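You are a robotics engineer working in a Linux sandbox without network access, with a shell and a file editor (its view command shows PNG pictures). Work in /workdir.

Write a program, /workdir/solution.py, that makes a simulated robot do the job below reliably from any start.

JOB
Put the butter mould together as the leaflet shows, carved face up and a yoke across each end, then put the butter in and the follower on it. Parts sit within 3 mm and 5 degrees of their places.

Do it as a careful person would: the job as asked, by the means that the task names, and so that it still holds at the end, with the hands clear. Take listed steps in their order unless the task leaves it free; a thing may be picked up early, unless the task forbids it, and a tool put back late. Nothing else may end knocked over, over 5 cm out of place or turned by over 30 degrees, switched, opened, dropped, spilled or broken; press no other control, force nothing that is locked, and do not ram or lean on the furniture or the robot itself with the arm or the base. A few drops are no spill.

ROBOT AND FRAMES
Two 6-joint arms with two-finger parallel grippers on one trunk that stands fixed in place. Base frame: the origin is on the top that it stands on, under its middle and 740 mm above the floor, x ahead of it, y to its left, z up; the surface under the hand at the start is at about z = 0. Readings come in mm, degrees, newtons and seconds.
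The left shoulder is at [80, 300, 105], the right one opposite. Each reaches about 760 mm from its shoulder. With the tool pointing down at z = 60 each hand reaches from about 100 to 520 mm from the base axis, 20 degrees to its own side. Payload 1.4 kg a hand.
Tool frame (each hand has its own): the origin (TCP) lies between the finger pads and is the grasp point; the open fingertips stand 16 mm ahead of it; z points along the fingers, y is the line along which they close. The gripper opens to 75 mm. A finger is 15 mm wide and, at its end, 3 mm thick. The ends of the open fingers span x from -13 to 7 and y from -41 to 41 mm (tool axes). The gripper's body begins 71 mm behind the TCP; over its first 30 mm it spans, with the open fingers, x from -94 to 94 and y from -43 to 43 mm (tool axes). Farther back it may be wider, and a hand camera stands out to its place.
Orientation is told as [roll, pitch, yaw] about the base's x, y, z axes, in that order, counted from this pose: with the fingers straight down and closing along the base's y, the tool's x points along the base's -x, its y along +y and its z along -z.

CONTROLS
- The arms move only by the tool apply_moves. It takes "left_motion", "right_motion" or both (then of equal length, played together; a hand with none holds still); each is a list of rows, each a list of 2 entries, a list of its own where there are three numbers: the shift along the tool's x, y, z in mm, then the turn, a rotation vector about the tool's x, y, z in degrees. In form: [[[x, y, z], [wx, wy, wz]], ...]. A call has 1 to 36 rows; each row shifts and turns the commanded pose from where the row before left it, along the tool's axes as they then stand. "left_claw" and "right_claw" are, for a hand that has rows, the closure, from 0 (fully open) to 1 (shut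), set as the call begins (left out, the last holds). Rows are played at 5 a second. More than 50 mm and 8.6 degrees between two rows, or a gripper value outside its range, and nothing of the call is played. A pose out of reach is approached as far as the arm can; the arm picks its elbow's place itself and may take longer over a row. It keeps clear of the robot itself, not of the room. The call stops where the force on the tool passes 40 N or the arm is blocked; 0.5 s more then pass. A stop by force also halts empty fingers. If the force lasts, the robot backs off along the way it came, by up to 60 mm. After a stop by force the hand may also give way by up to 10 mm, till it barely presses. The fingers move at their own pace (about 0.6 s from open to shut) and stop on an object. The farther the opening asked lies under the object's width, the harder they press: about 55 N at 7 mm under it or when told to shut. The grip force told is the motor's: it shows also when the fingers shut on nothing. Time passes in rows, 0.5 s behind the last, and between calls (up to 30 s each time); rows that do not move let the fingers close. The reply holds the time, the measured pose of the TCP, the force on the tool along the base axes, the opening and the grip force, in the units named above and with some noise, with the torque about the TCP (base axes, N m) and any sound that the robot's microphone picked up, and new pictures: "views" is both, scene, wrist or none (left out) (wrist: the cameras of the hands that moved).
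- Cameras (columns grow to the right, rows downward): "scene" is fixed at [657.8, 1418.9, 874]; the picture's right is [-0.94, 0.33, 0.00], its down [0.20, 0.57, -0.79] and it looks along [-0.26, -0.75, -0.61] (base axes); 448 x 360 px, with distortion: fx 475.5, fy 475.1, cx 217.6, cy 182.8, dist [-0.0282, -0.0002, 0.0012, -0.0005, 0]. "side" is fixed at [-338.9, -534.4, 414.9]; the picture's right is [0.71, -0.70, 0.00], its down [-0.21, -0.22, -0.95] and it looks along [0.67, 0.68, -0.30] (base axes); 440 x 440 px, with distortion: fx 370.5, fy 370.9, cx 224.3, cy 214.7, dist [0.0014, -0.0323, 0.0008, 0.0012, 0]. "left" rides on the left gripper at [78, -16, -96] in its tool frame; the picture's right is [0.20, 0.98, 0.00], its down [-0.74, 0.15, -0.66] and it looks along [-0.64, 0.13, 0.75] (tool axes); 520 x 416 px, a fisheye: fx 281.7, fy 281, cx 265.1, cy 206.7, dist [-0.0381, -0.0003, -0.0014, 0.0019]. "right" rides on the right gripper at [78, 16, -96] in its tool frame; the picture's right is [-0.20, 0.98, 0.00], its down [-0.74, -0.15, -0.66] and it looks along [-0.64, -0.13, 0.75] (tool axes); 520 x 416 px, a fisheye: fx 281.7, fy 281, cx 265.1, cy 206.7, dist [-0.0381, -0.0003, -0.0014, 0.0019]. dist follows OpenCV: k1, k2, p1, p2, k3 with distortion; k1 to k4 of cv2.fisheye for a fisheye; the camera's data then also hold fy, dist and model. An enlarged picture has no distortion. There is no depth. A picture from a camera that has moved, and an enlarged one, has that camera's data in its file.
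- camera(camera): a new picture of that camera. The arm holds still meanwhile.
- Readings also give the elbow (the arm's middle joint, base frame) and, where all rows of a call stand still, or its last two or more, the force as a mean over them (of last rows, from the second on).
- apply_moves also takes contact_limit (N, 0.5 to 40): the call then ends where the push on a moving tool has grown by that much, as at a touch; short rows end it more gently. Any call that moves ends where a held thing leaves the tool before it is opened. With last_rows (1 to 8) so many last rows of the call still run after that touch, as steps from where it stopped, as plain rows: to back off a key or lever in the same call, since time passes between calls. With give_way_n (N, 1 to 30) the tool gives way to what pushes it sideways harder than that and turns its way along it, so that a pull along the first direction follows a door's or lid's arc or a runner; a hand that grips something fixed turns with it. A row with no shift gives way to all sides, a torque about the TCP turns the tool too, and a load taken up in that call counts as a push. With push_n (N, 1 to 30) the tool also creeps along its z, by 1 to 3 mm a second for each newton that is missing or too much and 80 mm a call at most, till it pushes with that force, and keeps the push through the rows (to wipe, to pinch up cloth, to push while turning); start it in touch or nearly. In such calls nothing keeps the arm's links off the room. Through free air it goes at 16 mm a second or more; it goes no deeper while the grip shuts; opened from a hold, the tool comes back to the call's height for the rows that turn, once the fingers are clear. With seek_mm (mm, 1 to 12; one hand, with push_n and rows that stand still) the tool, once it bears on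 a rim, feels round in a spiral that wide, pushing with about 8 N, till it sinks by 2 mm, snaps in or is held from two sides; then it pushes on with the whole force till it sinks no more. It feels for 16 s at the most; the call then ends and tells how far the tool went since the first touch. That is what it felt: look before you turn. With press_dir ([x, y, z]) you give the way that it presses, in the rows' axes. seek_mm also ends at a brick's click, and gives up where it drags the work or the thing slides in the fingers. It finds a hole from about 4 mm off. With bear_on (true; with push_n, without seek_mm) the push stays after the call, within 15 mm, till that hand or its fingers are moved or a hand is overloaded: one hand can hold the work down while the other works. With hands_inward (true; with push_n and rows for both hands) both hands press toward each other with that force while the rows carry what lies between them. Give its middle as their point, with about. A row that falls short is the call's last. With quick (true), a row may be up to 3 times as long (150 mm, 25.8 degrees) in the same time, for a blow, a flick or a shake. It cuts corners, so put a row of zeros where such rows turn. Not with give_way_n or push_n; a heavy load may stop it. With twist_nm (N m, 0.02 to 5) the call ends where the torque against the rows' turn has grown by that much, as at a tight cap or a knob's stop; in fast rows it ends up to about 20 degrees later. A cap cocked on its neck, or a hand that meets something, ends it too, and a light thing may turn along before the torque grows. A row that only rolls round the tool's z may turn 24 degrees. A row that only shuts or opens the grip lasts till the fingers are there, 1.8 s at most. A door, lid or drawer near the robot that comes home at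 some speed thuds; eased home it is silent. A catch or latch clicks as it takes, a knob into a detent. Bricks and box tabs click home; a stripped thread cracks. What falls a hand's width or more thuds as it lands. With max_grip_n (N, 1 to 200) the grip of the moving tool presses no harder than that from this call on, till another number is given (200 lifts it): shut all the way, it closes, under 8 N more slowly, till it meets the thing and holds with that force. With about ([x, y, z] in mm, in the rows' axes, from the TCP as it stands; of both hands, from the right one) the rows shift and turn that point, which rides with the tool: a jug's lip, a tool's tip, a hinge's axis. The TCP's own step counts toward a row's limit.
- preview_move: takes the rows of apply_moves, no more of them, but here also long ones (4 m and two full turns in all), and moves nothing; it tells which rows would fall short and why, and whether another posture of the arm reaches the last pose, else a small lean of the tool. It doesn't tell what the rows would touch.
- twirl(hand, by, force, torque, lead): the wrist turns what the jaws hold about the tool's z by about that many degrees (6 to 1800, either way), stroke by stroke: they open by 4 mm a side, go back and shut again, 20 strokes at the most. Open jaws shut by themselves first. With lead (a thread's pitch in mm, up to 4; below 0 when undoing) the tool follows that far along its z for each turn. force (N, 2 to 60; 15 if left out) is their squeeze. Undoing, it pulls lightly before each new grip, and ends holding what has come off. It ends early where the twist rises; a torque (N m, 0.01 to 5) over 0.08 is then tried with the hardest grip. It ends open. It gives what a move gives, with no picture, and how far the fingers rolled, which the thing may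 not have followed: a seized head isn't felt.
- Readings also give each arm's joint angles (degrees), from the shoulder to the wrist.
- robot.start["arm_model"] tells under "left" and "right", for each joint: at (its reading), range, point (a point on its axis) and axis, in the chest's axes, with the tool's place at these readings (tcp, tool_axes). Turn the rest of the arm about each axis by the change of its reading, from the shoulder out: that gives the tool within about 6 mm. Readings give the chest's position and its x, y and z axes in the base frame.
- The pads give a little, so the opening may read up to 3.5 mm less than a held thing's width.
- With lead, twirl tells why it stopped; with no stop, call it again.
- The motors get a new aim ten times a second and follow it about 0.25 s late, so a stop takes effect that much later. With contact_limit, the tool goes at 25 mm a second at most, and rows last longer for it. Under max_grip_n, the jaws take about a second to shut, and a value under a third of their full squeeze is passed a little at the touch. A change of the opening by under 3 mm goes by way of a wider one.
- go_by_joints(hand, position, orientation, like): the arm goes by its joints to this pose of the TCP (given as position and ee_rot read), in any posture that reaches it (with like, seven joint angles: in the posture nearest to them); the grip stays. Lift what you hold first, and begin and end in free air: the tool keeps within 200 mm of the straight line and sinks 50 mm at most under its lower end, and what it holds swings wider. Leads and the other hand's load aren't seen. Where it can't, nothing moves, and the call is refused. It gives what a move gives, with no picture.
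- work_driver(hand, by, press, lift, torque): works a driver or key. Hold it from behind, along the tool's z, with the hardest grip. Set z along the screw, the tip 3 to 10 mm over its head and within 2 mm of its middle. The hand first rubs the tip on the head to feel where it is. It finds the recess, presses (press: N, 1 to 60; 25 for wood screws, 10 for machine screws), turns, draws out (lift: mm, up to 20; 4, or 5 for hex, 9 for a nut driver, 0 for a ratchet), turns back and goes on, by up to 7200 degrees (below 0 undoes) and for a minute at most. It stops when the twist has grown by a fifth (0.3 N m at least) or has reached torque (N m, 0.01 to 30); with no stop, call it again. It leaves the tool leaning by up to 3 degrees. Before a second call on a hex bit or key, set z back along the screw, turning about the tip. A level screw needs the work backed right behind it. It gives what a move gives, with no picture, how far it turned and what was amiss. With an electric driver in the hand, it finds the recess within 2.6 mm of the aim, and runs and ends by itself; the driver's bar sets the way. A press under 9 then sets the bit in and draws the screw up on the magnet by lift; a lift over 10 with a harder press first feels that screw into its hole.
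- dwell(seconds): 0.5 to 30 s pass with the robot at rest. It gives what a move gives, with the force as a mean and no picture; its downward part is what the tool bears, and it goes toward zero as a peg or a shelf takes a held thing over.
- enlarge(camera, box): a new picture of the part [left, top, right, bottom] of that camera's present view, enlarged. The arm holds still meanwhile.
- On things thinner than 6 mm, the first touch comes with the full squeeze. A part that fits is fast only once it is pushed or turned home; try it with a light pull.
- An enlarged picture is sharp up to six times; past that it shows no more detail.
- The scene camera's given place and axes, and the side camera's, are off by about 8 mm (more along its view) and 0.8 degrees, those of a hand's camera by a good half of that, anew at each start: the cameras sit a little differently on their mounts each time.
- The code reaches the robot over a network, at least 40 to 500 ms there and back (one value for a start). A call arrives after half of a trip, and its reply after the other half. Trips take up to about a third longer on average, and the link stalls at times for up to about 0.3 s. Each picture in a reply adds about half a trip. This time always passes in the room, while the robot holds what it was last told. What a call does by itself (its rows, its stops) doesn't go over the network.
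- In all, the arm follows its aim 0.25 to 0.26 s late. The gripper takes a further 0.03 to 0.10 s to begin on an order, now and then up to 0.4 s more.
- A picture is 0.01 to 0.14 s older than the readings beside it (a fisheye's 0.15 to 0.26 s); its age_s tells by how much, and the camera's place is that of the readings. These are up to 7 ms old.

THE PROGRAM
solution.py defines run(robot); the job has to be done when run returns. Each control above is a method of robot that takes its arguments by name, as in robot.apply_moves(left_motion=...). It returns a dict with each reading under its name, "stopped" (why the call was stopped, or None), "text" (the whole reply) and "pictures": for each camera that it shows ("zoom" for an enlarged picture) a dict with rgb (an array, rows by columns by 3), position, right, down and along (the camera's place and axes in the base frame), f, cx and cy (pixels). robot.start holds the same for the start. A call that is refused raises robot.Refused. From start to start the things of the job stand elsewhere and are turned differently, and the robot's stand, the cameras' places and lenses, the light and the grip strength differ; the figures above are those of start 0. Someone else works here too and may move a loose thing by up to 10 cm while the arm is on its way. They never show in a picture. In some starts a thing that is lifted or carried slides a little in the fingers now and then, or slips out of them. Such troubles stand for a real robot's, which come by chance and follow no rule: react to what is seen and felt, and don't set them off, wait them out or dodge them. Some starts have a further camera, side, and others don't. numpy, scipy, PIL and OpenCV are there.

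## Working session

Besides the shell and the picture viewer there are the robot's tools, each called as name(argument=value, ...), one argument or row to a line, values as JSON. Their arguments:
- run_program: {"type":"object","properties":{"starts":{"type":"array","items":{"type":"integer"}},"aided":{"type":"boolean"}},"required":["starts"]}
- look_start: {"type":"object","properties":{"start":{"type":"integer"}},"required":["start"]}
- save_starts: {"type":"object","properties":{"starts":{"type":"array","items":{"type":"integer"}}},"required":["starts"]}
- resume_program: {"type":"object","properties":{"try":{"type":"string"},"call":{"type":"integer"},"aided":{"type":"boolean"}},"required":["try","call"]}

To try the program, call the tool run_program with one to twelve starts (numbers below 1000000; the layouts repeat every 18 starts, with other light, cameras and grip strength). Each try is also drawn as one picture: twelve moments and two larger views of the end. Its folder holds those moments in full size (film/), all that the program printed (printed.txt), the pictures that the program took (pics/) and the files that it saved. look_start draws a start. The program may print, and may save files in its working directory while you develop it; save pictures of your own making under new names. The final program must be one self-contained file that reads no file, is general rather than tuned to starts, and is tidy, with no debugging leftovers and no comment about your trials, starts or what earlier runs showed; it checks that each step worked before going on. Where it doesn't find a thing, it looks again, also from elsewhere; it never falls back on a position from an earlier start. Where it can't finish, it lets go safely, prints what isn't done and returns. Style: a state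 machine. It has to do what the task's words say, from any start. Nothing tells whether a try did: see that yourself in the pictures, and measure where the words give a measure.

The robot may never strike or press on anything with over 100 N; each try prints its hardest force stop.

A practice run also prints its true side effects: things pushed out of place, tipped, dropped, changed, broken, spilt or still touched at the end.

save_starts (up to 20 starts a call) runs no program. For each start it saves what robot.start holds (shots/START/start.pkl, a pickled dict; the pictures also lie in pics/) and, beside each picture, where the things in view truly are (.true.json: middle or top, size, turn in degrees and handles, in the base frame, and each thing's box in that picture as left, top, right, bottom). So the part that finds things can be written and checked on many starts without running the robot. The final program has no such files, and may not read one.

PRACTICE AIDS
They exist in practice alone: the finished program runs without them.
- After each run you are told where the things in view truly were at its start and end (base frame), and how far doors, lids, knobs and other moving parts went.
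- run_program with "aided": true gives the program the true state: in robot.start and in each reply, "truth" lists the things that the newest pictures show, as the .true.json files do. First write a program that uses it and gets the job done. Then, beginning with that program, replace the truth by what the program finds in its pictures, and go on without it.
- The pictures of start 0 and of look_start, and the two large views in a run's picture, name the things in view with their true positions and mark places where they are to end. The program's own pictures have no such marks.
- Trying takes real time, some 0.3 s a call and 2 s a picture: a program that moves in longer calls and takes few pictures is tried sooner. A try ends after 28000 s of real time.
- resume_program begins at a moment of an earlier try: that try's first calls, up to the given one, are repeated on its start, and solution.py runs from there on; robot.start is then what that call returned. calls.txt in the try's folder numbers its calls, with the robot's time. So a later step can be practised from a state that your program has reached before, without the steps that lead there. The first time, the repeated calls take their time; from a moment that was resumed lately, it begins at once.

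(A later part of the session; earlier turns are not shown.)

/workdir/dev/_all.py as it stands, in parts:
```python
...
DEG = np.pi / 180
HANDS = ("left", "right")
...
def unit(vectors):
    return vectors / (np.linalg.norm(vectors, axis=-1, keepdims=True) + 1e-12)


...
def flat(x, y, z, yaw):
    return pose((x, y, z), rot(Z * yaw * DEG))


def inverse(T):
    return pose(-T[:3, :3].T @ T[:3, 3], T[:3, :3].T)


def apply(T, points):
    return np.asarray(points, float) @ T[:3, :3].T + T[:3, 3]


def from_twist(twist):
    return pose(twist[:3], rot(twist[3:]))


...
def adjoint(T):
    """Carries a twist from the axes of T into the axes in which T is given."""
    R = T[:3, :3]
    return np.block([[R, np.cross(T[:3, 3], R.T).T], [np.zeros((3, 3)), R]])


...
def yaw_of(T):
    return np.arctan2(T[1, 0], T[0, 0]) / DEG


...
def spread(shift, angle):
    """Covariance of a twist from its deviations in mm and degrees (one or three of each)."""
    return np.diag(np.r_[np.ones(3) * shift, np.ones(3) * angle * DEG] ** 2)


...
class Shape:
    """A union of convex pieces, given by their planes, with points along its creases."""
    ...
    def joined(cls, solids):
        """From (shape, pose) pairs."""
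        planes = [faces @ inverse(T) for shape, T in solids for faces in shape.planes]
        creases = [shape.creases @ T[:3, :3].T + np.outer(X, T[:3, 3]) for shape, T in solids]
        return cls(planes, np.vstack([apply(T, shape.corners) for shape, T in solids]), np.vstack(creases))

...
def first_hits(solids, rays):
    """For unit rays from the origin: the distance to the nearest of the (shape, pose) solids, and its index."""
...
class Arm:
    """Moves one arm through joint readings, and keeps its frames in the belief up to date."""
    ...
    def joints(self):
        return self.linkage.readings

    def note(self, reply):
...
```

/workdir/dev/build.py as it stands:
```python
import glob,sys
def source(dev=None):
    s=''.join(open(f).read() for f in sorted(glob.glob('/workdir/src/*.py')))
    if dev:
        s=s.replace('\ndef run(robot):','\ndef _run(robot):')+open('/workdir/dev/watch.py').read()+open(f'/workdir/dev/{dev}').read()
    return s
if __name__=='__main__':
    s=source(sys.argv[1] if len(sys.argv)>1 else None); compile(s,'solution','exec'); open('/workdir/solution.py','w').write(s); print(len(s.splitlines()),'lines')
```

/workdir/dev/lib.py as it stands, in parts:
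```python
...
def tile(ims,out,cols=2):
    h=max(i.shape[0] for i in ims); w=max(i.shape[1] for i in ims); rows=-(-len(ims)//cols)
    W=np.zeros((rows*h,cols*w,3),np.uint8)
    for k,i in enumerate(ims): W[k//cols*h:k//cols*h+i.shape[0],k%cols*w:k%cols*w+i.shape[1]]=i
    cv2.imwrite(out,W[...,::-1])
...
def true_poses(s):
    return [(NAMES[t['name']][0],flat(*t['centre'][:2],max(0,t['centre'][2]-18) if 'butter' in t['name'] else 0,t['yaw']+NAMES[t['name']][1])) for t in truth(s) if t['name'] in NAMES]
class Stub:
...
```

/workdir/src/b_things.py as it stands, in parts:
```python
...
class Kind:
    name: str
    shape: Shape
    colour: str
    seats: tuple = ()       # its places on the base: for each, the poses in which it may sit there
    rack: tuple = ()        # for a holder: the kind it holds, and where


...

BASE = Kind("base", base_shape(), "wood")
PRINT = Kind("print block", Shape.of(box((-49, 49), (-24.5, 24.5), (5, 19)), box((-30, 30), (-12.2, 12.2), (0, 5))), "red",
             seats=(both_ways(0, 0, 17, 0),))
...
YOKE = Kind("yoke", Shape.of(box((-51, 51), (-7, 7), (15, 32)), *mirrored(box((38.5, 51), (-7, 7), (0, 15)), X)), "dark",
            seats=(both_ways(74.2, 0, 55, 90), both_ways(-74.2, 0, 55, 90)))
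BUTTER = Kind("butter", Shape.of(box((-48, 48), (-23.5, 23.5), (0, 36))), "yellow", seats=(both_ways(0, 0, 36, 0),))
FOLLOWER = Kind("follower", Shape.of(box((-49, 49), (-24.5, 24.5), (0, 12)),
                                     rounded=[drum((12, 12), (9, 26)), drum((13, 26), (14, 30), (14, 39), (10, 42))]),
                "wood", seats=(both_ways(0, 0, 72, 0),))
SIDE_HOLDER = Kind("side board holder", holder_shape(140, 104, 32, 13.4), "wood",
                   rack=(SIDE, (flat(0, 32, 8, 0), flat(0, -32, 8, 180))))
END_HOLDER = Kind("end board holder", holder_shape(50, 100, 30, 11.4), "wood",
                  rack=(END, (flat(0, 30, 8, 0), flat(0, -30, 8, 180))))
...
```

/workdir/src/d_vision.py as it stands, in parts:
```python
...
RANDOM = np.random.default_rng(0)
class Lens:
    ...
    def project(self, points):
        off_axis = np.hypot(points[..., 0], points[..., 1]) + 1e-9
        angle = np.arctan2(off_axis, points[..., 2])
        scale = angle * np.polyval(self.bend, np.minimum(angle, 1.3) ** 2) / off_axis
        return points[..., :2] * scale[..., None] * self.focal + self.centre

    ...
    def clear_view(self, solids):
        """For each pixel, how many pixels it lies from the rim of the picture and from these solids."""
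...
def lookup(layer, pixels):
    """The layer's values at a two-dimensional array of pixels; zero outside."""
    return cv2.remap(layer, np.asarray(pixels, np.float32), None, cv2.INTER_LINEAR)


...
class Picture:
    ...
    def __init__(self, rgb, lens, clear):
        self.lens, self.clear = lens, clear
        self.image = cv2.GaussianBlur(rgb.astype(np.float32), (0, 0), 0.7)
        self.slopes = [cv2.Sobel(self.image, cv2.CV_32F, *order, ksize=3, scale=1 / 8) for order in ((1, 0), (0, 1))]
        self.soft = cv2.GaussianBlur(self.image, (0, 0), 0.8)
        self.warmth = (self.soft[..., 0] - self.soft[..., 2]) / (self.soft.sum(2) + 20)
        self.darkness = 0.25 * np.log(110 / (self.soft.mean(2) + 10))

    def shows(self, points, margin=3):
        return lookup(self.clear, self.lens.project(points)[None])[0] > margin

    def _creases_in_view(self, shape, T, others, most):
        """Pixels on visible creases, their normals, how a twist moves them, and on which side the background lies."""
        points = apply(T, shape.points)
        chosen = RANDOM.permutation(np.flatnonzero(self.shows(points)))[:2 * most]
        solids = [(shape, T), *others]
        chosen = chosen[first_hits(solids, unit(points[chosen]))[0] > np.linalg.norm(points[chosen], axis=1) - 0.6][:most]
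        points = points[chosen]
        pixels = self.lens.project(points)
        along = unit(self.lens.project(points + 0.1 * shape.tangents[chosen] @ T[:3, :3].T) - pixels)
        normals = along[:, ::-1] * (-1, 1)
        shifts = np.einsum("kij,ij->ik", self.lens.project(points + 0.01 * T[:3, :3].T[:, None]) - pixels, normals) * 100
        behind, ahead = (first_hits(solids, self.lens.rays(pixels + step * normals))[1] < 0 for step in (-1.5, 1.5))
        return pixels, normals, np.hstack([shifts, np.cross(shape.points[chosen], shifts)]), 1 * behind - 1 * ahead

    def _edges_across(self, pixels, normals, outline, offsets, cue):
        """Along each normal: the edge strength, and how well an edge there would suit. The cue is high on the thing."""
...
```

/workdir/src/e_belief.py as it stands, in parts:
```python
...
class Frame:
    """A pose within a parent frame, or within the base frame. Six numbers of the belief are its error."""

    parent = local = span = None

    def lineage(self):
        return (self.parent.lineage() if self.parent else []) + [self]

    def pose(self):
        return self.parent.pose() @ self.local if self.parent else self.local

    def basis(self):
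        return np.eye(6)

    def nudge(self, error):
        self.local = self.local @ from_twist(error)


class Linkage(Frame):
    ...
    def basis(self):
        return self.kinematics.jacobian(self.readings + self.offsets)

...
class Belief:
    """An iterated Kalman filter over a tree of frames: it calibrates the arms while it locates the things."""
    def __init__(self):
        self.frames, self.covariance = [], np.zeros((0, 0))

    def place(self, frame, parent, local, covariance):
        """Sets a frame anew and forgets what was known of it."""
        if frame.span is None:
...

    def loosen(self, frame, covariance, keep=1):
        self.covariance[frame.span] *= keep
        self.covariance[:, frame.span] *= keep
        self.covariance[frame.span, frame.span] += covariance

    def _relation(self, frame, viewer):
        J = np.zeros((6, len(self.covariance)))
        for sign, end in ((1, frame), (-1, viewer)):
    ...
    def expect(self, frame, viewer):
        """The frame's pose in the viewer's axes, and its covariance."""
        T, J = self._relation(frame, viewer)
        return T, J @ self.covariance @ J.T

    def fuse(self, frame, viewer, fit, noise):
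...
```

```bash
cd /workdir/src; python3 - <<'E'
s=open('d_vision.py').read()
s=s.replace('''        self.soft = cv2.GaussianBlur(self.image, (0, 0), 0.8)
        self.warmth = (self.soft[..., 0] - self.soft[..., 2]) / (self.soft.sum(2) + 20)
        self.darkness = 0.25 * np.log(110 / (self.soft.mean(2) + 10))

    def shows(self, points, margin=3):
        return lookup(self.clear, self.lens.project(points)[None])[0] > margin
''','''        soft = cv2.GaussianBlur(self.image, (0, 0), 0.8)
        self.darkness = 0.25 * np.log(110 / (soft.mean(2) + 10))
        warmth = (soft[..., 0] - soft[..., 2]) / (soft.sum(2) + 20)
        hue = np.log(soft + 6) @ np.float32([1, -2, 1])
        table = (warmth < -0.035) & (clear > 3)
        tint = [np.median(layer[table]) if table.sum() > 2000 else usual for layer, usual in ((warmth, -0.085), (hue, -0.07))]
        self.warmth, self.hue = warmth - tint[0] - 0.085, hue - tint[1]

    def at(self, layer, points):
        return lookup(layer, self.lens.project(points)[None])[0] if len(points) else np.zeros(0)

    def shows(self, points):
        return self.at(self.clear, points) > 3

    def looks_like(self, kind, shape, T, others):
        """Whether the picture has the kind's colour where the shape would be."""
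        points = apply(T, shape.points[::3] - 4 * shape.normals[::3])
        points = points[self.shows(points)]
        points = points[first_hits([(shape, T), *others], unit(points))[1] == 0]
        return (len(points) > 5 and np.mean(self.at(self.warmth, points) > 0) > 0.8
                and kind.hues[0] < np.median(self.at(self.hue, points)) < kind.hues[1])
''')
s=s.replace('''        chosen = RANDOM.permutation''','''        chosen = RANDOM.permutation''')
s+='''

class Overhead:
    """A picture cast onto the table plane: 1 on warm things, 0 on the blue table, a half where it tells nothing."""

    CELL, HALF = 2, 260

    def __init__(self, picture, camera, explained):
        self.camera, self.eye = camera, camera[:3, 3]
        self.places = (np.mgrid[:2 * self.HALF, :2 * self.HALF].T - self.HALF) * self.CELL + self.eye[:2]
        pixels = picture.lens.project(apply(inverse(camera), np.pad(self.places, ((0, 0), (0, 0), (0, 1)))))
        warmth = lookup(picture.warmth, pixels)
        self.seen = lookup(picture.clear, pixels) > 2
        self.table = self.seen & (warmth < -0.045)
        self.pale = self.seen & (np.abs(warmth) < 0.04) & (lookup(picture.darkness, pixels) < 0)
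        top = np.zeros(self.seen.shape, np.uint8)
        blue = cv2.findNonZero(cv2.erode(self.table.astype(np.uint8), np.ones((9, 9))))
        if blue is not None:
            cv2.fillConvexPoly(top, cv2.convexHull(blue), 1)
        telling = self.seen & (cv2.dilate(top, np.ones((25, 25))) > 0) & (lookup(picture.lens.clear_view(explained), pixels) > 0)
        self.layer = cv2.GaussianBlur(np.where(telling, np.clip((warmth + 0.035) / 0.1, 0, 1), 0.5), (0, 0), 0.7)

    def _under(self, spots, points):
        """The layer behind each point of a thing set down at each (x, y, yaw)."""
        x, y, yaw = spots.astype(np.float32).T[:, :, None]
        stretch = np.float32(self.eye[2] / (self.eye[2] - points[:, 2]) / self.CELL)
        u, v = np.float32(points[:, :2].T)
        column = (x - np.float32(self.eye[0]) + np.cos(yaw) * u - np.sin(yaw) * v) * stretch
        row = (y - np.float32(self.eye[1]) + np.sin(yaw) * u + np.cos(yaw) * v) * stretch
        return self.layer[tuple(np.clip(i + self.HALF + 0.5, 0, 2 * self.HALF - 1).astype(np.int32) for i in (row, column))]

    def spot(self, shape):
        """Poses, standing on the table, in which the shape's outline suits the picture; the best first."""
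        creases = shape.creases[RANDOM.permutation(len(shape.creases))[:160]]
        inner, outer = (creases[:, 0] + step * creases[:, 2] for step in (-4, 5))
        near = cv2.dilate((self.layer > 0.8).astype(np.uint8), np.ones((21, 21)))[::2, ::2] > 0
        places = (self.places[::2, ::2][near] - self.eye[:2]) * (1 - shape.middle[2] / self.eye[2]) + self.eye[:2]
        spots = np.column_stack([np.repeat(places, 48, axis=0), RANDOM.uniform(0, 2 * np.pi, 48 * len(places))])
        for count, least in ((3, 0.6), (14, 0.75)):
            spots = spots[self._under(spots, inner[:count]).mean(1) > least]
        spots = spots[RANDOM.permutation(len(spots))[:20000]]
        for jitter in (3, 1.5, 0):
            score = 1.5 * self._under(spots, inner).mean(1) - self._under(spots, outer).mean(1)
            spots = spots[np.argsort(-score)[:300]]
            spots = spots[np.sort(np.unique(np.round(spots / (12, 12, 0.3)), axis=0, return_index=True)[1])][:40]
            if jitter:
                spots = np.repeat(spots, 40, axis=0)
                spots += RANDOM.normal(0, jitter, spots.shape) * (1, 1, 1.5 / shape.radius)
        rated = []
        for x, y, yaw in spots[:25]:
            T, here = flat(x, y, 0, yaw / DEG), np.array([[x, y, yaw]])
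            beside = outer[first_hits([(shape, pose(-self.eye) @ T)], unit(apply(T, outer) - self.eye))[1] < 0]
            covered, free = self._under(here, inner).mean(), 1 - self._under(here, beside).sum() / max(len(beside), 1)
            if covered > 0.8 and free > 0.68:
                rated.append((covered + free, T))
        return [T for _, T in sorted(rated, key=lambda entry: -entry[0])]
'''
open('d_vision.py','w').write(s)
s=open('b_things.py').read()
s=s.replace('''    colour: str
''','''    hues: tuple             # the range of its colour, from yellow to red, against the table's
''')
s=s.replace('''BASE = Kind(''','''YELLOW, WOOD, RED, DARK = (-0.5, -0.11), (-0.13, 0.13), (0.13, 0.5), (0, 0.5)
BASE = Kind(''')
for a in('wood','red','dark','yellow'): s=s.replace('"%s"'%a,a.upper())
open('b_things.py','w').write(s)
E
cat > g_scene.py <<'E'


# ---------------------------------------------------------------- the scene

FIT_NOISE = spread(0.25, 0.12)
FLAT_ON_TOP = spread([0.6, 0.6, 0.3], [0.3, 0.3, 0.5])      # a part in its holder or on its seat


class Thing(Frame):
    def __init__(self, kind):
        self.kind, self.shape = kind, kind.shape
        self.lost = True        # its place is not known, or it is no longer there
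        self.seat = None        # the number of the seat that it has been put on


class Scene:
    """Finds the things in the hands' pictures and keeps track of them."""

    def __init__(self, robot):
        self.belief = Belief()
        self.arms = [Arm(robot, self.belief, hand) for hand in HANDS]
        self.base = Thing(BASE)
        self.things = [self.base]
        for kind in (SIDE_HOLDER, END_HOLDER):
            holder = Thing(kind)
            self.things.append(holder)
            for place in kind.rack[1]:
                self.things.append(Thing(kind.rack[0]))
                self.things[-1].lost = False
                self.belief.place(self.things[-1], holder, place, FLAT_ON_TOP)
        self.things += [Thing(kind) for kind in (PRINT, FOLLOWER, BUTTER, YOKE, YOKE)]

    def known(self, thing):
        return not any(getattr(link, "lost", False) for link in thing.lineage())

    def riders(self, thing):
        return [other for other in self.things if other.parent is thing and not other.lost]

    def bulk(self, thing):
        """Its shape with all that stands in it."""
        return Shape.joined([(thing.shape, np.eye(4))] + [(rider.shape, rider.local) for rider in self.riders(thing)])

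    def solids(self, viewer=np.eye(4), without=()):
        return [(thing.shape, inverse(viewer) @ thing.pose()) for thing in self.things if self.known(thing) and thing not in without]

    def track(self, picture, arm, thing, alone=False):
        """Refines a thing's pose, by default with its riders. False if it is not there; None if it is out of view."""
        shape, group = (thing.shape, [thing]) if alone else (self.bulk(thing), [thing, *self.riders(thing)])
        others = self.solids(arm.camera.pose(), group)
        expected, covariance = self.belief.expect(thing, arm.camera)
        points = apply(expected, shape.points[::5])
        hidden = first_hits(others, unit(points))[0] < np.linalg.norm(points, axis=1) - 15
        in_view = np.mean(picture.shows(points) & ~hidden)
        doubt = np.sqrt(np.trace(covariance[:3, :3]))
        if in_view < np.interp(doubt, (4, 12), (0.2, 0.6)) or np.linalg.norm(expected[:3, 3]) > 600:
            return None
        fit = picture.fit(shape, expected, 1.5 * covariance + spread(0.7, 0.3), others)
        if fit is None:
            return None
        if fit.quality < 0.5 or not picture.looks_like(thing.kind, shape, fit.pose, others):
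            return False if in_view > 0.5 else None
        self.belief.fuse(thing, arm.camera, fit, FIT_NOISE * (3 if len(group) > 1 else 1))
        return True

    def detect(self, picture, arm, thing, overhead):
        """Looks for a lost thing anywhere on the table in this picture."""
        shape, camera = self.bulk(thing), arm.camera.pose()
        lying = spread([8, 8, 5], [7, 7, 6]) if thing.kind is BUTTER else spread([8, 8, 0.3], [0.2, 0.2, 6])
        viewing = self.belief.expect(self.belief.ground, arm.camera)[1]
        others, fits = self.solids(camera), []
        for T in overhead.spot(shape)[:3]:
            if picture.looks_like(thing.kind, shape, inverse(camera) @ T, others):
                carry = adjoint(inverse(T))
                fit = picture.fit(shape, inverse(camera) @ T, lying + carry @ viewing @ carry.T, others)
                if fit and fit.quality > 0.62:
                    fits.append((fit, T))
        if fits:
            fit, T = max(fits, key=lambda entry: entry[0].quality)
            seen = camera @ fit.pose
            self.belief.place(thing, None, flat(*seen[:2, 3], 0, yaw_of(seen)), lying + spread([40, 40, 0], [0, 0, 10]))
            self.belief.fuse(thing, arm.camera, fit, 3 * FIT_NOISE)
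            thing.lost = False
        return bool(fits)

    def study(self, arm):
        """Tracks all that stands on the table in the arm's picture, and looks for what is lost."""
        picture = arm.picture()
        for thing in self.things:
            if thing.parent is None and not thing.lost and self.track(picture, arm, thing) is False:
                thing.lost = True
        overhead = None
        for thing in self.things:
            if thing.lost:
                overhead = overhead or Overhead(picture, arm.camera.pose(), self.solids(arm.camera.pose()))
                if self.detect(picture, arm, thing, overhead):
                    overhead = None
        return picture
E
python3 - <<'E'
s=open('/workdir/src/e_belief.py').read()
s=s.replace('''        self.frames, self.covariance = [], np.zeros((0, 0))
''','''        self.frames, self.covariance = [], np.zeros((0, 0))
        self.ground = Frame()
        self.place(self.ground, None, np.eye(4), np.zeros((6, 6)))
''')
open('/workdir/src/e_belief.py','w').write(s)
E
cd ../dev; cat > det.py <<'E'
from lib import *
def err(t,tp):
    T=t.pose(); best=None
    for k,G in tp:
        if k is t.kind:
            e=np.r_[T[:3,3]-G[:3,3],(yaw_of(T)-yaw_of(G)+90)%180-90]
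            if best is None or np.linalg.norm(e)<np.linalg.norm(best): best=e
    return best
for s in sys.argv[1:]:
    d=f'/workdir/runs/007_start{s}'; s=int(s); log=pickle.load(open(d+'/log.pkl','rb')); S=Scene(Stub(log[0][2])); tp=true_poses(s)
    for a in S.arms: a.picture()
    i=0; ev=[]; t0=time.time()
    for n,kw,r in log[1:]:
        for a in S.arms:
            a.note(r)
            if a.shot is None: continue
            before=[(t.lost,None if t.local is None else t.local.copy()) for t in S.things]; S.study(a)
            for t,(l,T) in zip(S.things,before):
                nm=t.kind.name[:4]
                if l and not t.lost: e=err(t,tp); ev.append(f'{i}+{nm}'+('(BAD %s)'%e.round() if np.abs(e[:2]).max()>35 or abs(e[3])>9 else ''))
                elif t.lost and not l: ev.append(f'{i}-{nm}')
                elif not l and np.abs(T-t.local).max()>30: ev.append(f'{i}~{nm}')
            i+=1
    E=np.array([err(t,tp) for t in S.things if not t.lost and t.parent is None])
    print(s,' '.join(ev),'| MISSING' if any(t.lost for t in S.things) else '|',[t.kind.name for t in S.things if t.lost],'max err',np.abs(E).max(0),'%.0f s'%(time.time()-t0),flush=True)
E
(timeout 550 python3 det.py 0 1 3 4 5 7 > /tmp/a.txt 2>&1 &  sleep 4; timeout 550 python3 det.py 8 9 11 13 14 16 > /tmp/b.txt 2>&1; wait); cat /tmp/a.txt /tmp/b.txt | cut -c1-300
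```

```text
0 0+base 0+side 0+foll 1+end  1+butt 2+yoke 2+yoke 3+prin | [] max err [26.57  9.86  1.37  1.39] 12 s
1 0+base 0+side 0+foll 1+end  1+butt 1+yoke 1+yoke 2+prin | [] max err [3.43 8.33 0.4  0.67] 15 s
3 0+butt 0+yoke 1+base 1+side 1+foll 1+yoke 3+end  3+prin | [] max err [7.25 4.3  3.28 0.88] 7 s
4 0+base 0+side 0+end  0+prin 0+yoke 0+yoke 1+butt 2+foll | [] max err [25.89  9.99  0.99  2.45] 7 s
5 0+base 0+side 0+prin 0+foll 2+end  2+yoke 3+yoke 7+butt | [] max err [19.39 14.92  6.5   1.68] 13 s
7 0+base 0+side 0+yoke 0+yoke 1+end  1+butt 2+foll 3+prin 10~yoke 10~yoke | [] max err [32.25 11.53  7.76  2.92] 13 s
8 0+prin 1+base 1+side 1+foll 2+end  2+butt 2+yoke 3+yoke | [] max err [10.42  1.43  0.45  0.89] 13 s
9 0+side 0+foll 1+end  1+prin 1+butt 1+yoke 1+yoke 2+base | [] max err [10.99 11.04  2.94  1.77] 13 s
11 0+base 0+end  0+prin 0+yoke 1+side 1+foll 4+yoke(BAD [-109.  958.   -0.   80.]) 7+butt | [] max err [114.91 960.89   0.68  81.12] 10 s
13 0+base 0+yoke 1+side 2+foll 3+end  3+yoke 4+prin 5+butt(BAD [-17. -39.  -7.  -5.]) | [] max err [5.62 4.79 1.38 0.44] 10 s
14 0+side 0+prin 0+foll 1+base 1+end  1+yoke 1+yoke 2+butt | [] max err [14.92 12.93  2.11  1.4 ] 12 s
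16 0+side 0+prin 0+yoke 1+base 1+end  1+yoke 2+butt 3+foll | [] max err [20.09 16.3   4.47  2.34] 11 s
```

```bash
cd /workdir/src; python3 - <<'E'
s=open('e_belief.py').read()
s=s.replace('''    """A pose within a parent frame, or within the base frame. Six numbers of the belief are its error."""''','''    """A pose within a parent frame, or within the base frame. Its error is a twist in the parent's axes."""''')
s=s.replace('''    def basis(self):
        return np.eye(6)

    def nudge(self, error):
        self.local = self.local @ from_twist(error)
''','''    def basis(self):
        """What its error does to it, as a twist in its own axes."""
        return adjoint(inverse(self.local))

    def nudge(self, error):
        self.local = self.local @ from_twist(self.basis() @ error)
''')
s=s.replace('''    def loosen(self, frame, covariance, keep=1):
        self.covariance[frame.span] *= keep
        self.covariance[:, frame.span] *= keep
        self.covariance[frame.span, frame.span] += covariance
''','''    def loosen(self, frame, covariance, keep=1):
        """Adds doubt, given in the frame's own axes or, for a linkage, by its joints."""
        carry = np.eye(6) if isinstance(frame, Linkage) else adjoint(frame.local)
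        self.covariance[frame.span] *= keep
        self.covariance[:, frame.span] *= keep
        self.covariance[frame.span, frame.span] += carry @ covariance @ carry.T
''')
open('e_belief.py','w').write(s)
E
cd ../dev; sed -i "s/'%.0f s'%(time.time()-t0)/'sw sd',[np.sqrt(S.belief.covariance[a.linkage.span,a.linkage.span][0,0]).round(2).item() for a in S.arms],'%.0f s'%(time.time()-t0)/" det.py
(timeout 550 python3 det.py 0 1 3 4 5 7 > /tmp/a.txt 2>&1 &  sleep 4; timeout 550 python3 det.py 8 9 11 13 14 16 > /tmp/b.txt 2>&1; wait); cat /tmp/a.txt /tmp/b.txt | cut -c1-300
cat > t1.py <<'E'
from lib import *
log=pickle.load(open(f'/workdir/runs/007_start11/log.pkl','rb'))
P=[p['rgb'] for n,k,r in log[1:] for p in(r.get('pictures') or {}).values()]
tile([P[4]],'m1.png',1)
E
python3 t1.py
```

```text
0 0+base 0+side 0+foll 1+end  1+butt 2+yoke 2+yoke 3+prin | [] max err [26.26  9.57  1.4   1.33] sw sd [0.35, 0.3] 11 s
1 0+base 0+side 0+foll 1+end  1+butt 1+yoke 1+yoke 2+prin | [] max err [3.34 8.49 0.4  0.66] sw sd [0.21, 0.22] 12 s
3 0+butt 0+yoke 1+base 1+side 1+foll 1+yoke 3+end  3+prin | [] max err [7.28 4.23 3.28 0.91] sw sd [0.37, 0.26] 9 s
4 0+base 0+side 0+end  0+prin 0+yoke 0+yoke 1+butt 2+foll | [] max err [25.71  9.79  1.06  2.42] sw sd [0.32, 0.26] 8 s
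5 0+base 0+side 0+prin 0+foll 2+end  2+yoke 3+yoke 7+butt | [] max err [19.52 15.23  6.14  1.65] sw sd [0.18, 0.21] 11 s
7 0+base 0+side 0+end  0+yoke 0+yoke 1+butt 2+prin 2+foll | [] max err [31.81 12.23  7.43  2.93] sw sd [0.2, 0.25] 11 s
8 0+side 0+prin 0+foll 1+base 2+end  2+butt 2+yoke 3+yoke | [] max err [10.3   1.99  0.48  0.93] sw sd [0.25, 0.31] 10 s
9 0+side 0+foll 1+end  1+prin 1+butt 1+yoke 1+yoke 2+base | [] max err [11.48 11.93  2.72  1.82] sw sd [0.25, 0.18] 12 s
11 0+base 0+end  0+prin 0+yoke 1+side 1+foll 4+yoke(BAD [-135.  958.   -0.   80.]) 7+butt | [] max err [141.06 960.62   0.75  81.31] sw sd [0.18, 0.16] 11 s
13 0+base 0+end  0+yoke 1+side 2+foll 3+yoke 4+prin 5+butt | [] max err [6.72 3.91 1.13 0.67] sw sd [0.31, 0.26] 10 s
14 0+side 0+prin 0+foll 1+base 1+end  1+yoke 1+yoke 2+butt | [] max err [14.97 13.12  1.85  1.41] sw sd [0.2, 0.17] 11 s
16 0+side 0+prin 0+yoke 1+base 1+end  1+yoke 2+butt 3+foll | [] max err [20.26 16.51  4.16  2.4 ] sw sd [0.2, 0.25] 11 s
```

View /workdir/dev/m1.png

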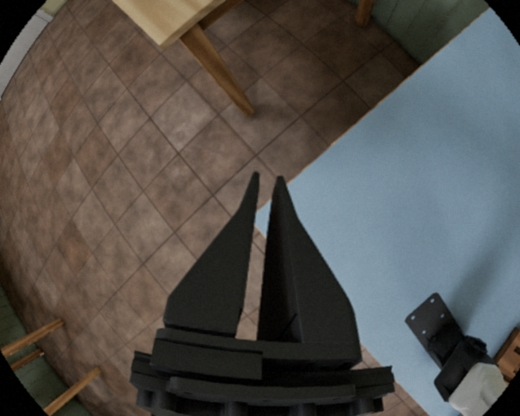

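```bash
cd /workdir; ls; wc -l src/*.py dev/*.py; cat dev/build.py dev/watch.py
```

```text
dev
pics
runs
shots
solution.py
src
start0
   174 src/a_geometry.py
    77 src/b_things.py
    73 src/c_kinematics.py
   203 src/d_vision.py
    87 src/e_belief.py
   125 src/f_arm.py
    97 src/g_scene.py
   836 dev/_all.py
    35 dev/armfit.py
     8 dev/build.py
   238 dev/c_kin.py
    25 dev/cams.py
    25 dev/det.py
    22 dev/exp1.py
   105 dev/exp2.py
    11 dev/fing.py
    54 dev/fing2.py
    20 dev/fit1.py
    43 dev/fit2.py
    35 dev/kin0.py
    11 dev/lag.py
    10 dev/layouts.py
    32 dev/lib.py
    22 dev/mkposes.py
    16 dev/mock0.py
    25 dev/mock1.py
    12 dev/mont.py
     1 dev/poses.py
    34 dev/survey1.py
     4 dev/t1.py
    18 dev/topview.py
   117 dev/v0.py
    31 dev/watch.py
  2626 total
import glob,sys
def source(dev=None):
    s=''.join(open(f).read() for f in sorted(glob.glob('/workdir/src/*.py')))
    if dev:
        s=s.replace('\ndef run(robot):','\ndef _run(robot):')+open('/workdir/dev/watch.py').read()+open(f'/workdir/dev/{dev}').read()
    return s
if __name__=='__main__':
    s=source(sys.argv[1] if len(sys.argv)>1 else None); compile(s,'solution','exec'); open('/workdir/solution.py','w').write(s); print(len(s.splitlines()),'lines')

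# ---- development only: watchdog and call log
def _guard(robot, body, limit):
    import threading, ctypes, pickle, time, traceback
    tid = threading.get_ident()
    def fire():
        ctypes.pythonapi.PyThreadState_SetAsyncExc(ctypes.c_ulong(tid), ctypes.py_object(KeyboardInterrupt))
    timers = [threading.Timer(limit + 5 * k, fire) for k in range(4)]
    for t in timers:
        t.daemon = True
        t.start()
    log = [('start', {}, robot.start)]
    class Spy:
        start = robot.start
        Refused = robot.Refused
        def __getattr__(self, name):
            def f(**k):
                r = getattr(robot, name)(**k)
                log.append((name, k, r))
                return r
            return f
    t0 = time.time(); c0 = time.process_time()
    try:
        body(Spy())
    except KeyboardInterrupt:
        print('WATCHDOG'); traceback.print_exc()
    finally:
        for t in timers:
            t.cancel()
        pickle.dump(log, open('log.pkl', 'wb'))
        print('real %.0f s cpu %.0f s calls %d pics %d' % (time.time() - t0, time.process_time() - c0, len(log), sum(len(l[2].get('pictures') or {}) for l in log)))
```

```bash
cd /workdir; cat src/a_geometry.py src/b_things.py src/c_kinematics.py
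```

```text
import itertools
from dataclasses import dataclass

import cv2
import numpy as np
from scipy.ndimage import maximum_filter1d
from scipy.spatial import ConvexHull
from scipy.spatial.transform import Rotation

X, Y, Z = np.eye(3)
DEG = np.pi / 180
HANDS = ("left", "right")


# ---------------------------------------------------------------- rigid motions
# A pose is a 4 x 4 matrix in mm; a twist is (shift, rotation vector) in the pose's own axes.

def unit(vectors):
    return vectors / (np.linalg.norm(vectors, axis=-1, keepdims=True) + 1e-12)


def rot(vector):
    return Rotation.from_rotvec(vector).as_matrix()


def pose(position=(0, 0, 0), rotation=None):
    out = np.eye(4)
    out[:3, 3] = position
    if rotation is not None:
        out[:3, :3] = rotation
    return out


def turn(axis, degrees):
    return pose(rotation=rot(axis * degrees * DEG))


def flat(x, y, z, yaw):
    return pose((x, y, z), rot(Z * yaw * DEG))


def inverse(T):
    return pose(-T[:3, :3].T @ T[:3, 3], T[:3, :3].T)


def apply(T, points):
    return np.asarray(points, float) @ T[:3, :3].T + T[:3, 3]


def from_twist(twist):
    return pose(twist[:3], rot(twist[3:]))


def to_twist(T):
    return np.r_[T[:3, 3], Rotation.from_matrix(T[:3, :3]).as_rotvec()]


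def adjoint(T):
    """Carries a twist from the axes of T into the axes in which T is given."""
    R = T[:3, :3]
    return np.block([[R, np.cross(T[:3, 3], R.T).T], [np.zeros((3, 3)), R]])


def raised(T, height):
    return pose((0, 0, height)) @ T


def yaw_of(T):
    return np.arctan2(T[1, 0], T[0, 0]) / DEG


def tilt_of(T):
    return np.arccos(np.clip(T[2, 2], -1, 1)) / DEG


def spread(shift, angle):
    """Covariance of a twist from its deviations in mm and degrees (one or three of each)."""
    return np.diag(np.r_[np.ones(3) * shift, np.ones(3) * angle * DEG] ** 2)


# ---------------------------------------------------------------- solid models

def box(xs, ys, zs):
    return np.array(list(itertools.product(xs, ys, zs)), float)


def drum(*rings):
    """A turned piece from (radius, z) pairs."""
    angles = np.arange(12) * np.pi / 6
    return np.array([(radius * np.cos(a), radius * np.sin(a), z) for a in angles for radius, z in rings])


def mirrored(piece, axis):
    return [piece, piece * (1 - 2 * axis)]


class Shape:
    """A union of convex pieces, given by their planes, with points along its creases."""

    def __init__(self, planes, corners, creases):
        most = max(map(len, planes))
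        self.planes = np.array([np.vstack([p, np.tile(p[0], (most - len(p), 1))]) for p in planes])
        self.corners, self.creases = corners, creases
        self.points, self.tangents, self.normals = creases[:, 0], creases[:, 1], creases[:, 2]
        self.low, self.high = corners.min(0), corners.max(0)
        self.middle = (self.low + self.high) / 2
        self.radius = np.linalg.norm(corners, axis=1).max()

    @classmethod
    def of(cls, *pieces, rounded=()):
        """From the corners of each piece. Rounded pieces show no creases."""
        everything = [*pieces, *rounded]
        planes = [np.unique(ConvexHull(piece).equations.round(5) + 0.0, axis=0) for piece in everything]
        solid = cls(planes, np.vstack(everything), np.zeros((0, 3, 3)))
        creases = {tuple(np.floor(crease[0] / 1.2)): crease
                   for piece, faces in zip(pieces, planes) for crease in solid._creases_of(piece, faces)}
        return cls(planes, solid.corners, np.array(list(creases.values())).reshape(-1, 3, 3))

    @classmethod
    def joined(cls, solids):
        """From (shape, pose) pairs."""
        planes = [faces @ inverse(T) for shape, T in solids for faces in shape.planes]
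        creases = [shape.creases @ T[:3, :3].T + np.outer(X, T[:3, 3]) for shape, T in solids]
        return cls(planes, np.vstack([apply(T, shape.corners) for shape, T in solids]), np.vstack(creases))

    def _creases_of(self, piece, planes):
        """Point, tangent and outward direction along those edges of a piece that show on the union."""
        around = (np.arange(24) + 0.5) * np.pi / 12
        on_face = np.abs(piece @ planes[:, :3].T + planes[:, 3]) < 0.01
        for i, j in itertools.combinations(range(len(piece)), 2):
            faces = planes[on_face[i] & on_face[j], :3]
            length = np.linalg.norm(piece[j] - piece[i])
            if len(faces) != 2 or length < 2:
                continue
            along = (piece[j] - piece[i]) / length
            count = int(length / 1.5)
            points = piece[i] + np.outer((np.arange(count) + 0.5) / count * length, along)
            ring = np.outer(np.cos(around), faces[0]) + np.outer(np.sin(around), np.cross(along, faces[0]))
            inside = (self.distance((points[:, None] + 0.2 * ring).reshape(-1, 3)) < 0).reshape(count, -1)
            for point, filled in zip(points, inside):
                if abs(filled.mean() - 0.5) > 0.07 and 0 < filled.mean() < 0.9:
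                    yield np.array([point, along, unit(ring[~filled].mean(0))])

    def distance(self, points):
        """How far the points lie outside (at least); negative inside."""
        pieces, faces, _ = self.planes.shape
        planes = self.planes.reshape(-1, 4)
        return (points @ planes[:, :3].T + planes[:, 3]).reshape(-1, pieces, faces).max(2).min(1)

    def hit(self, origin, rays):
        """The distance along each ray to the shape; inf where it misses."""
        pieces, faces, _ = self.planes.shape
        normals = self.planes[:, :, :3].reshape(-1, 3)
        gap = -(normals @ origin + self.planes[:, :, 3].ravel())
        slope = rays @ normals.T + 1e-12
        reach = (gap / slope).reshape(-1, pieces, faces)
        entering = (slope < 0).reshape(reach.shape)
        near = np.where(entering, reach, 0).max(2)
        far = np.where(entering, np.inf, reach).min(2)
        return np.where(near < far, near, np.inf).min(1)


def first_hits(solids, rays):
    """For unit rays from the origin: the distance to the nearest of the (shape, pose) solids, and its index."""
    depth, index = np.full(len(rays), np.inf), np.full(len(rays), -1)
    for i, (shape, T) in enumerate(solids):
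        centre = T[:3, 3]
        ahead = np.maximum(rays @ centre, 0)
        close = np.flatnonzero(centre @ centre - ahead ** 2 < shape.radius ** 2)
        if len(close):
            found = shape.hit(-T[:3, :3].T @ centre, rays[close] @ T[:3, :3])
            nearer = found < depth[close]
            depth[close[nearer]], index[close[nearer]] = found[nearer], i
    return depth, index


# ---------------------------------------------------------------- the things of the job
# A thing's origin lies under its middle, with x along its length and z up as it sits in the mould.

def base_shape():
    top = (10, 22)
    return Shape.of(box((-115, 115), (-65, 65), (0, 10)), box((-30.7, 30.7), (-12.8, 12.8), (10, 15)),
                    *mirrored(box((-115, 115), (37.8, 65), top), Y), *mirrored(box((90.7, 115), (-37.8, 37.8), top), X),
                    *mirrored(box((-90.7, 90.7), (12.8, 24.5), top), Y), *mirrored(box((30.7, 90.7), (-12.8, 12.8), top), X))


def side_board_shape():
    """Its dados are on the -y face, its notches in the top edge."""
    spans = [(49.6, 60.8, -1, 67), (60.8, 66.5, -6, 67), (66.5, 81.9, -6, 60), (81.9, 90, -6, 67)]
    ends = [piece for near, far, face, top in spans for piece in mirrored(box((near, far), (face, 6), (0, top)), X)]
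    return Shape.of(box((-49.6, 49.6), (-6, 6), (0, 67)), *ends)


def end_board_shape():
    outline = [(20, 56)] + [(10 + 10 * np.cos(a * DEG), 62 + 10 * np.sin(a * DEG)) for a in (0, 30, 60, 90)]
    tab = np.array([(side * x, y, z) for x, z in outline for side in (1, -1) for y in (-5, 5)])
    return Shape.of(box((-29.5, 29.5), (-5, 5), (0, 56)), tab)


def holder_shape(length, width, slot, slot_width):
    xs = (-length / 2, length / 2)
    inner, outer = slot - slot_width / 2, slot + slot_width / 2
    return Shape.of(box(xs, (-width / 2, width / 2), (0, 8)), box(xs, (-inner, inner), (8, 22)),
                    *mirrored(box(xs, (outer, width / 2), (8, 22)), Y))


@dataclass(eq=False)
class Kind:
    name: str
    shape: Shape
    hues: tuple             # the range of its colour, from yellow to red, against the table's
    seats: tuple = ()       # its places on the base: for each, the poses in which it may sit there
    rack: tuple = ()        # for a holder: the kind it holds, and where


def both_ways(x, y, z, yaw):
    return flat(x, y, z, yaw), flat(x, y, z, yaw + 180)


YELLOW, WOOD, RED, DARK = (-0.5, -0.11), (-0.13, 0.13), (0.13, 0.5), (0, 0.5)
BASE = Kind("base", base_shape(), WOOD)
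PRINT = Kind("print block", Shape.of(box((-49, 49), (-24.5, 24.5), (5, 19)), box((-30, 30), (-12.2, 12.2), (0, 5))), RED,
             seats=(both_ways(0, 0, 17, 0),))
SIDE = Kind("side board", side_board_shape(), WOOD, seats=((flat(0, 31.1, 10, 0),), (flat(0, -31.1, 10, 180),)))
END = Kind("end board", end_board_shape(), WOOD, seats=(both_ways(55.2, 0, 22, 90), both_ways(-55.2, 0, 22, 90)))
YOKE = Kind("yoke", Shape.of(box((-51, 51), (-7, 7), (15, 32)), *mirrored(box((38.5, 51), (-7, 7), (0, 15)), X)), DARK,
            seats=(both_ways(74.2, 0, 55, 90), both_ways(-74.2, 0, 55, 90)))
BUTTER = Kind("butter", Shape.of(box((-48, 48), (-23.5, 23.5), (0, 36))), YELLOW, seats=(both_ways(0, 0, 36, 0),))
FOLLOWER = Kind("follower", Shape.of(box((-49, 49), (-24.5, 24.5), (0, 12)),
                                     rounded=[drum((12, 12), (9, 26)), drum((13, 26), (14, 30), (14, 39), (10, 42))]),
                WOOD, seats=(both_ways(0, 0, 72, 0),))
SIDE_HOLDER = Kind("side board holder", holder_shape(140, 104, 32, 13.4), WOOD,
                   rack=(SIDE, (flat(0, 32, 8, 0), flat(0, -32, 8, 180))))
END_HOLDER = Kind("end board holder", holder_shape(50, 100, 30, 11.4), WOOD,
                  rack=(END, (flat(0, 30, 8, 0), flat(0, -30, 8, 180))))
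LEAFLET_ORDER = [PRINT, SIDE, SIDE, END, END, YOKE, YOKE, BUTTER, FOLLOWER]


# ---------------------------------------------------------------- the hand, in the tool's axes

TIP = 16
FINGER_SECTIONS = [(16, -6, 0, 2.65), (-10.7, -29.3, 1.3, 7.45), (-48, -62, 3.2, 22.9), (-71, -84, 4, 24)]  # z, back, inner, outer
FINGER_PIECES = [np.vstack([box((back, 7), (inner, outer), (z,)) for z, back, inner, outer in pair])
                 for pair in zip(FINGER_SECTIONS, FINGER_SECTIONS[1:])]
FINGERS = {side: Shape.of(*[piece * (1, side, 1) for piece in FINGER_PIECES]) for side in (1, -1)}
PALM = Shape.of(box((-94, 9), (-62, 62), (-101, -68)), box((-80, -8), (-40, 40), (-240, -101)))
CAMERA_CASE = Shape.of(box((55, 100), (-38, 38), (-128, -82)))


def finger_solids(opening):
    return [(shape, pose((0, side * opening / 2, 0))) for side, shape in FINGERS.items()]


# ---------------------------------------------------------------- kinematics

DOWN = np.diag([-1.0, 1.0, -1.0])      # the tool's axes at roll = pitch = yaw = 0
JOINTS = [0, 1, 3, 4, 5, 6]            # the six of the seven listed joints that move


def tool_reading(reply, hand):
    angles = Rotation.from_euler("xyz", reply[hand + "_ee_rot"], degrees=True)
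    return pose(reply[hand + "_position"], angles.as_matrix() @ DOWN)


class Kinematics:
    """One arm: a swivel, three parallel pitch joints, a wrist joint across them and a roll. Angles in degrees."""

    def __init__(self, start, hand):
        model = start["arm_model"][hand]
        at, self.limits, axis = (np.array(model[key], float)[JOINTS] for key in ("at", "range", "axis"))
        point = np.array(model["point"])[JOINTS] + start["chest position"]
        outward = np.cross(axis[1], Z)
        self.signs = np.sign([axis[0, 2], axis[4] @ outward, axis[5, 2]])
        self.foot = np.r_[point[0, :2], point[1, 2]]
        self.shoulder = (point[1] - point[0]) @ outward
        self.upper, self.fore = np.linalg.norm(point[2:4] - point[1:3], axis=1)
        forearm = point[3] - point[2]
        self.crook = at[1] + at[2] - np.arctan2(forearm @ outward, forearm[2]) / DEG
        wrist = point[4] + axis[4] * ((point[5] - point[4]) @ axis[4])
        self.neck = np.linalg.norm(wrist - point[3])
        self.reach = np.array(model["tool_axes"]) @ (np.add(model["tcp"], start["chest position"]) - wrist)

    def chain(self, q):
        """The tool's pose, a point on each joint's axis, and the axes."""
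        swivel = rot(Z * self.signs[0] * q[0] * DEG)
        links = [swivel @ rot(Y * a * DEG) for a in (q[1], q[1] + q[2] - self.crook, q[1] + q[2] + q[3] - 180)]
        across = links[2] @ rot(X * self.signs[1] * (q[4] - 90) * DEG)
        R = across @ rot(Z * self.signs[2] * q[5] * DEG) @ DOWN
        steps = [self.foot, swivel[:, 0] * self.shoulder, links[0][:, 2] * self.upper, links[1][:, 2] * self.fore,
                 links[2][:, 2] * -self.neck, np.zeros(3)]
        points = np.cumsum(steps, axis=0)
        axes = [Z * self.signs[0], *[swivel[:, 1]] * 3, links[2][:, 0] * self.signs[1], across[:, 2] * self.signs[2]]
        return pose(points[5] + R @ self.reach, R), points, np.array(axes)

    def tool(self, q):
        return self.chain(q)[0]

    def jacobian(self, q):
        """The tool's twist for a degree of each joint."""
        T, points, axes = self.chain(q)
        return adjoint(inverse(T)) @ np.vstack([np.cross(points, axes).T, axes.T]) * DEG

    def solve(self, T, offsets=0):
        """Joint angles, less the offsets, for one pose or an array of them, and the degrees left to the nearest limit."""
        R = T[..., :3, :3]
        wrist = T[..., :3, 3] - R @ self.reach - self.foot
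        swivel = np.arctan2(wrist[..., 1], wrist[..., 0])
        c, s = np.cos(swivel)[..., None], np.sin(swivel)[..., None]
        M = R @ DOWN
        first, second = c * M[..., 0, :] + s * M[..., 1, :], c * M[..., 1, :] - s * M[..., 0, :]
        pitch = np.arctan2(first[..., 2], M[..., 2, 2])
        across = -np.arcsin(np.clip(second[..., 2], -1, 1))
        roll = np.arctan2(second[..., 0], second[..., 1])
        out = np.hypot(wrist[..., 0], wrist[..., 1]) - self.shoulder + self.neck * np.sin(pitch)
        up = wrist[..., 2] + self.neck * np.cos(pitch)
        cosine = (out ** 2 + up ** 2 - self.upper ** 2 - self.fore ** 2) / (2 * self.upper * self.fore)
        bend = np.arccos(np.clip(cosine, -1, 1))
        lift = np.arctan2(out, up) - np.arctan2(self.fore * np.sin(bend), self.upper + self.fore * np.cos(bend))
        elbow = bend / DEG + self.crook
        q = np.stack([self.signs[0] * swivel / DEG, lift / DEG, elbow, 180 + (pitch - lift) / DEG - elbow,
                      90 + self.signs[1] * across / DEG, self.signs[2] * roll / DEG], axis=-1) - offsets
        room = np.minimum(q - self.limits[:, 0], self.limits[:, 1] - q).min(-1)
        stretch = np.where(cosine < 1, (bend / DEG - 15) / 2, -100 * cosine)
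        return q, np.minimum(room, stretch)
```

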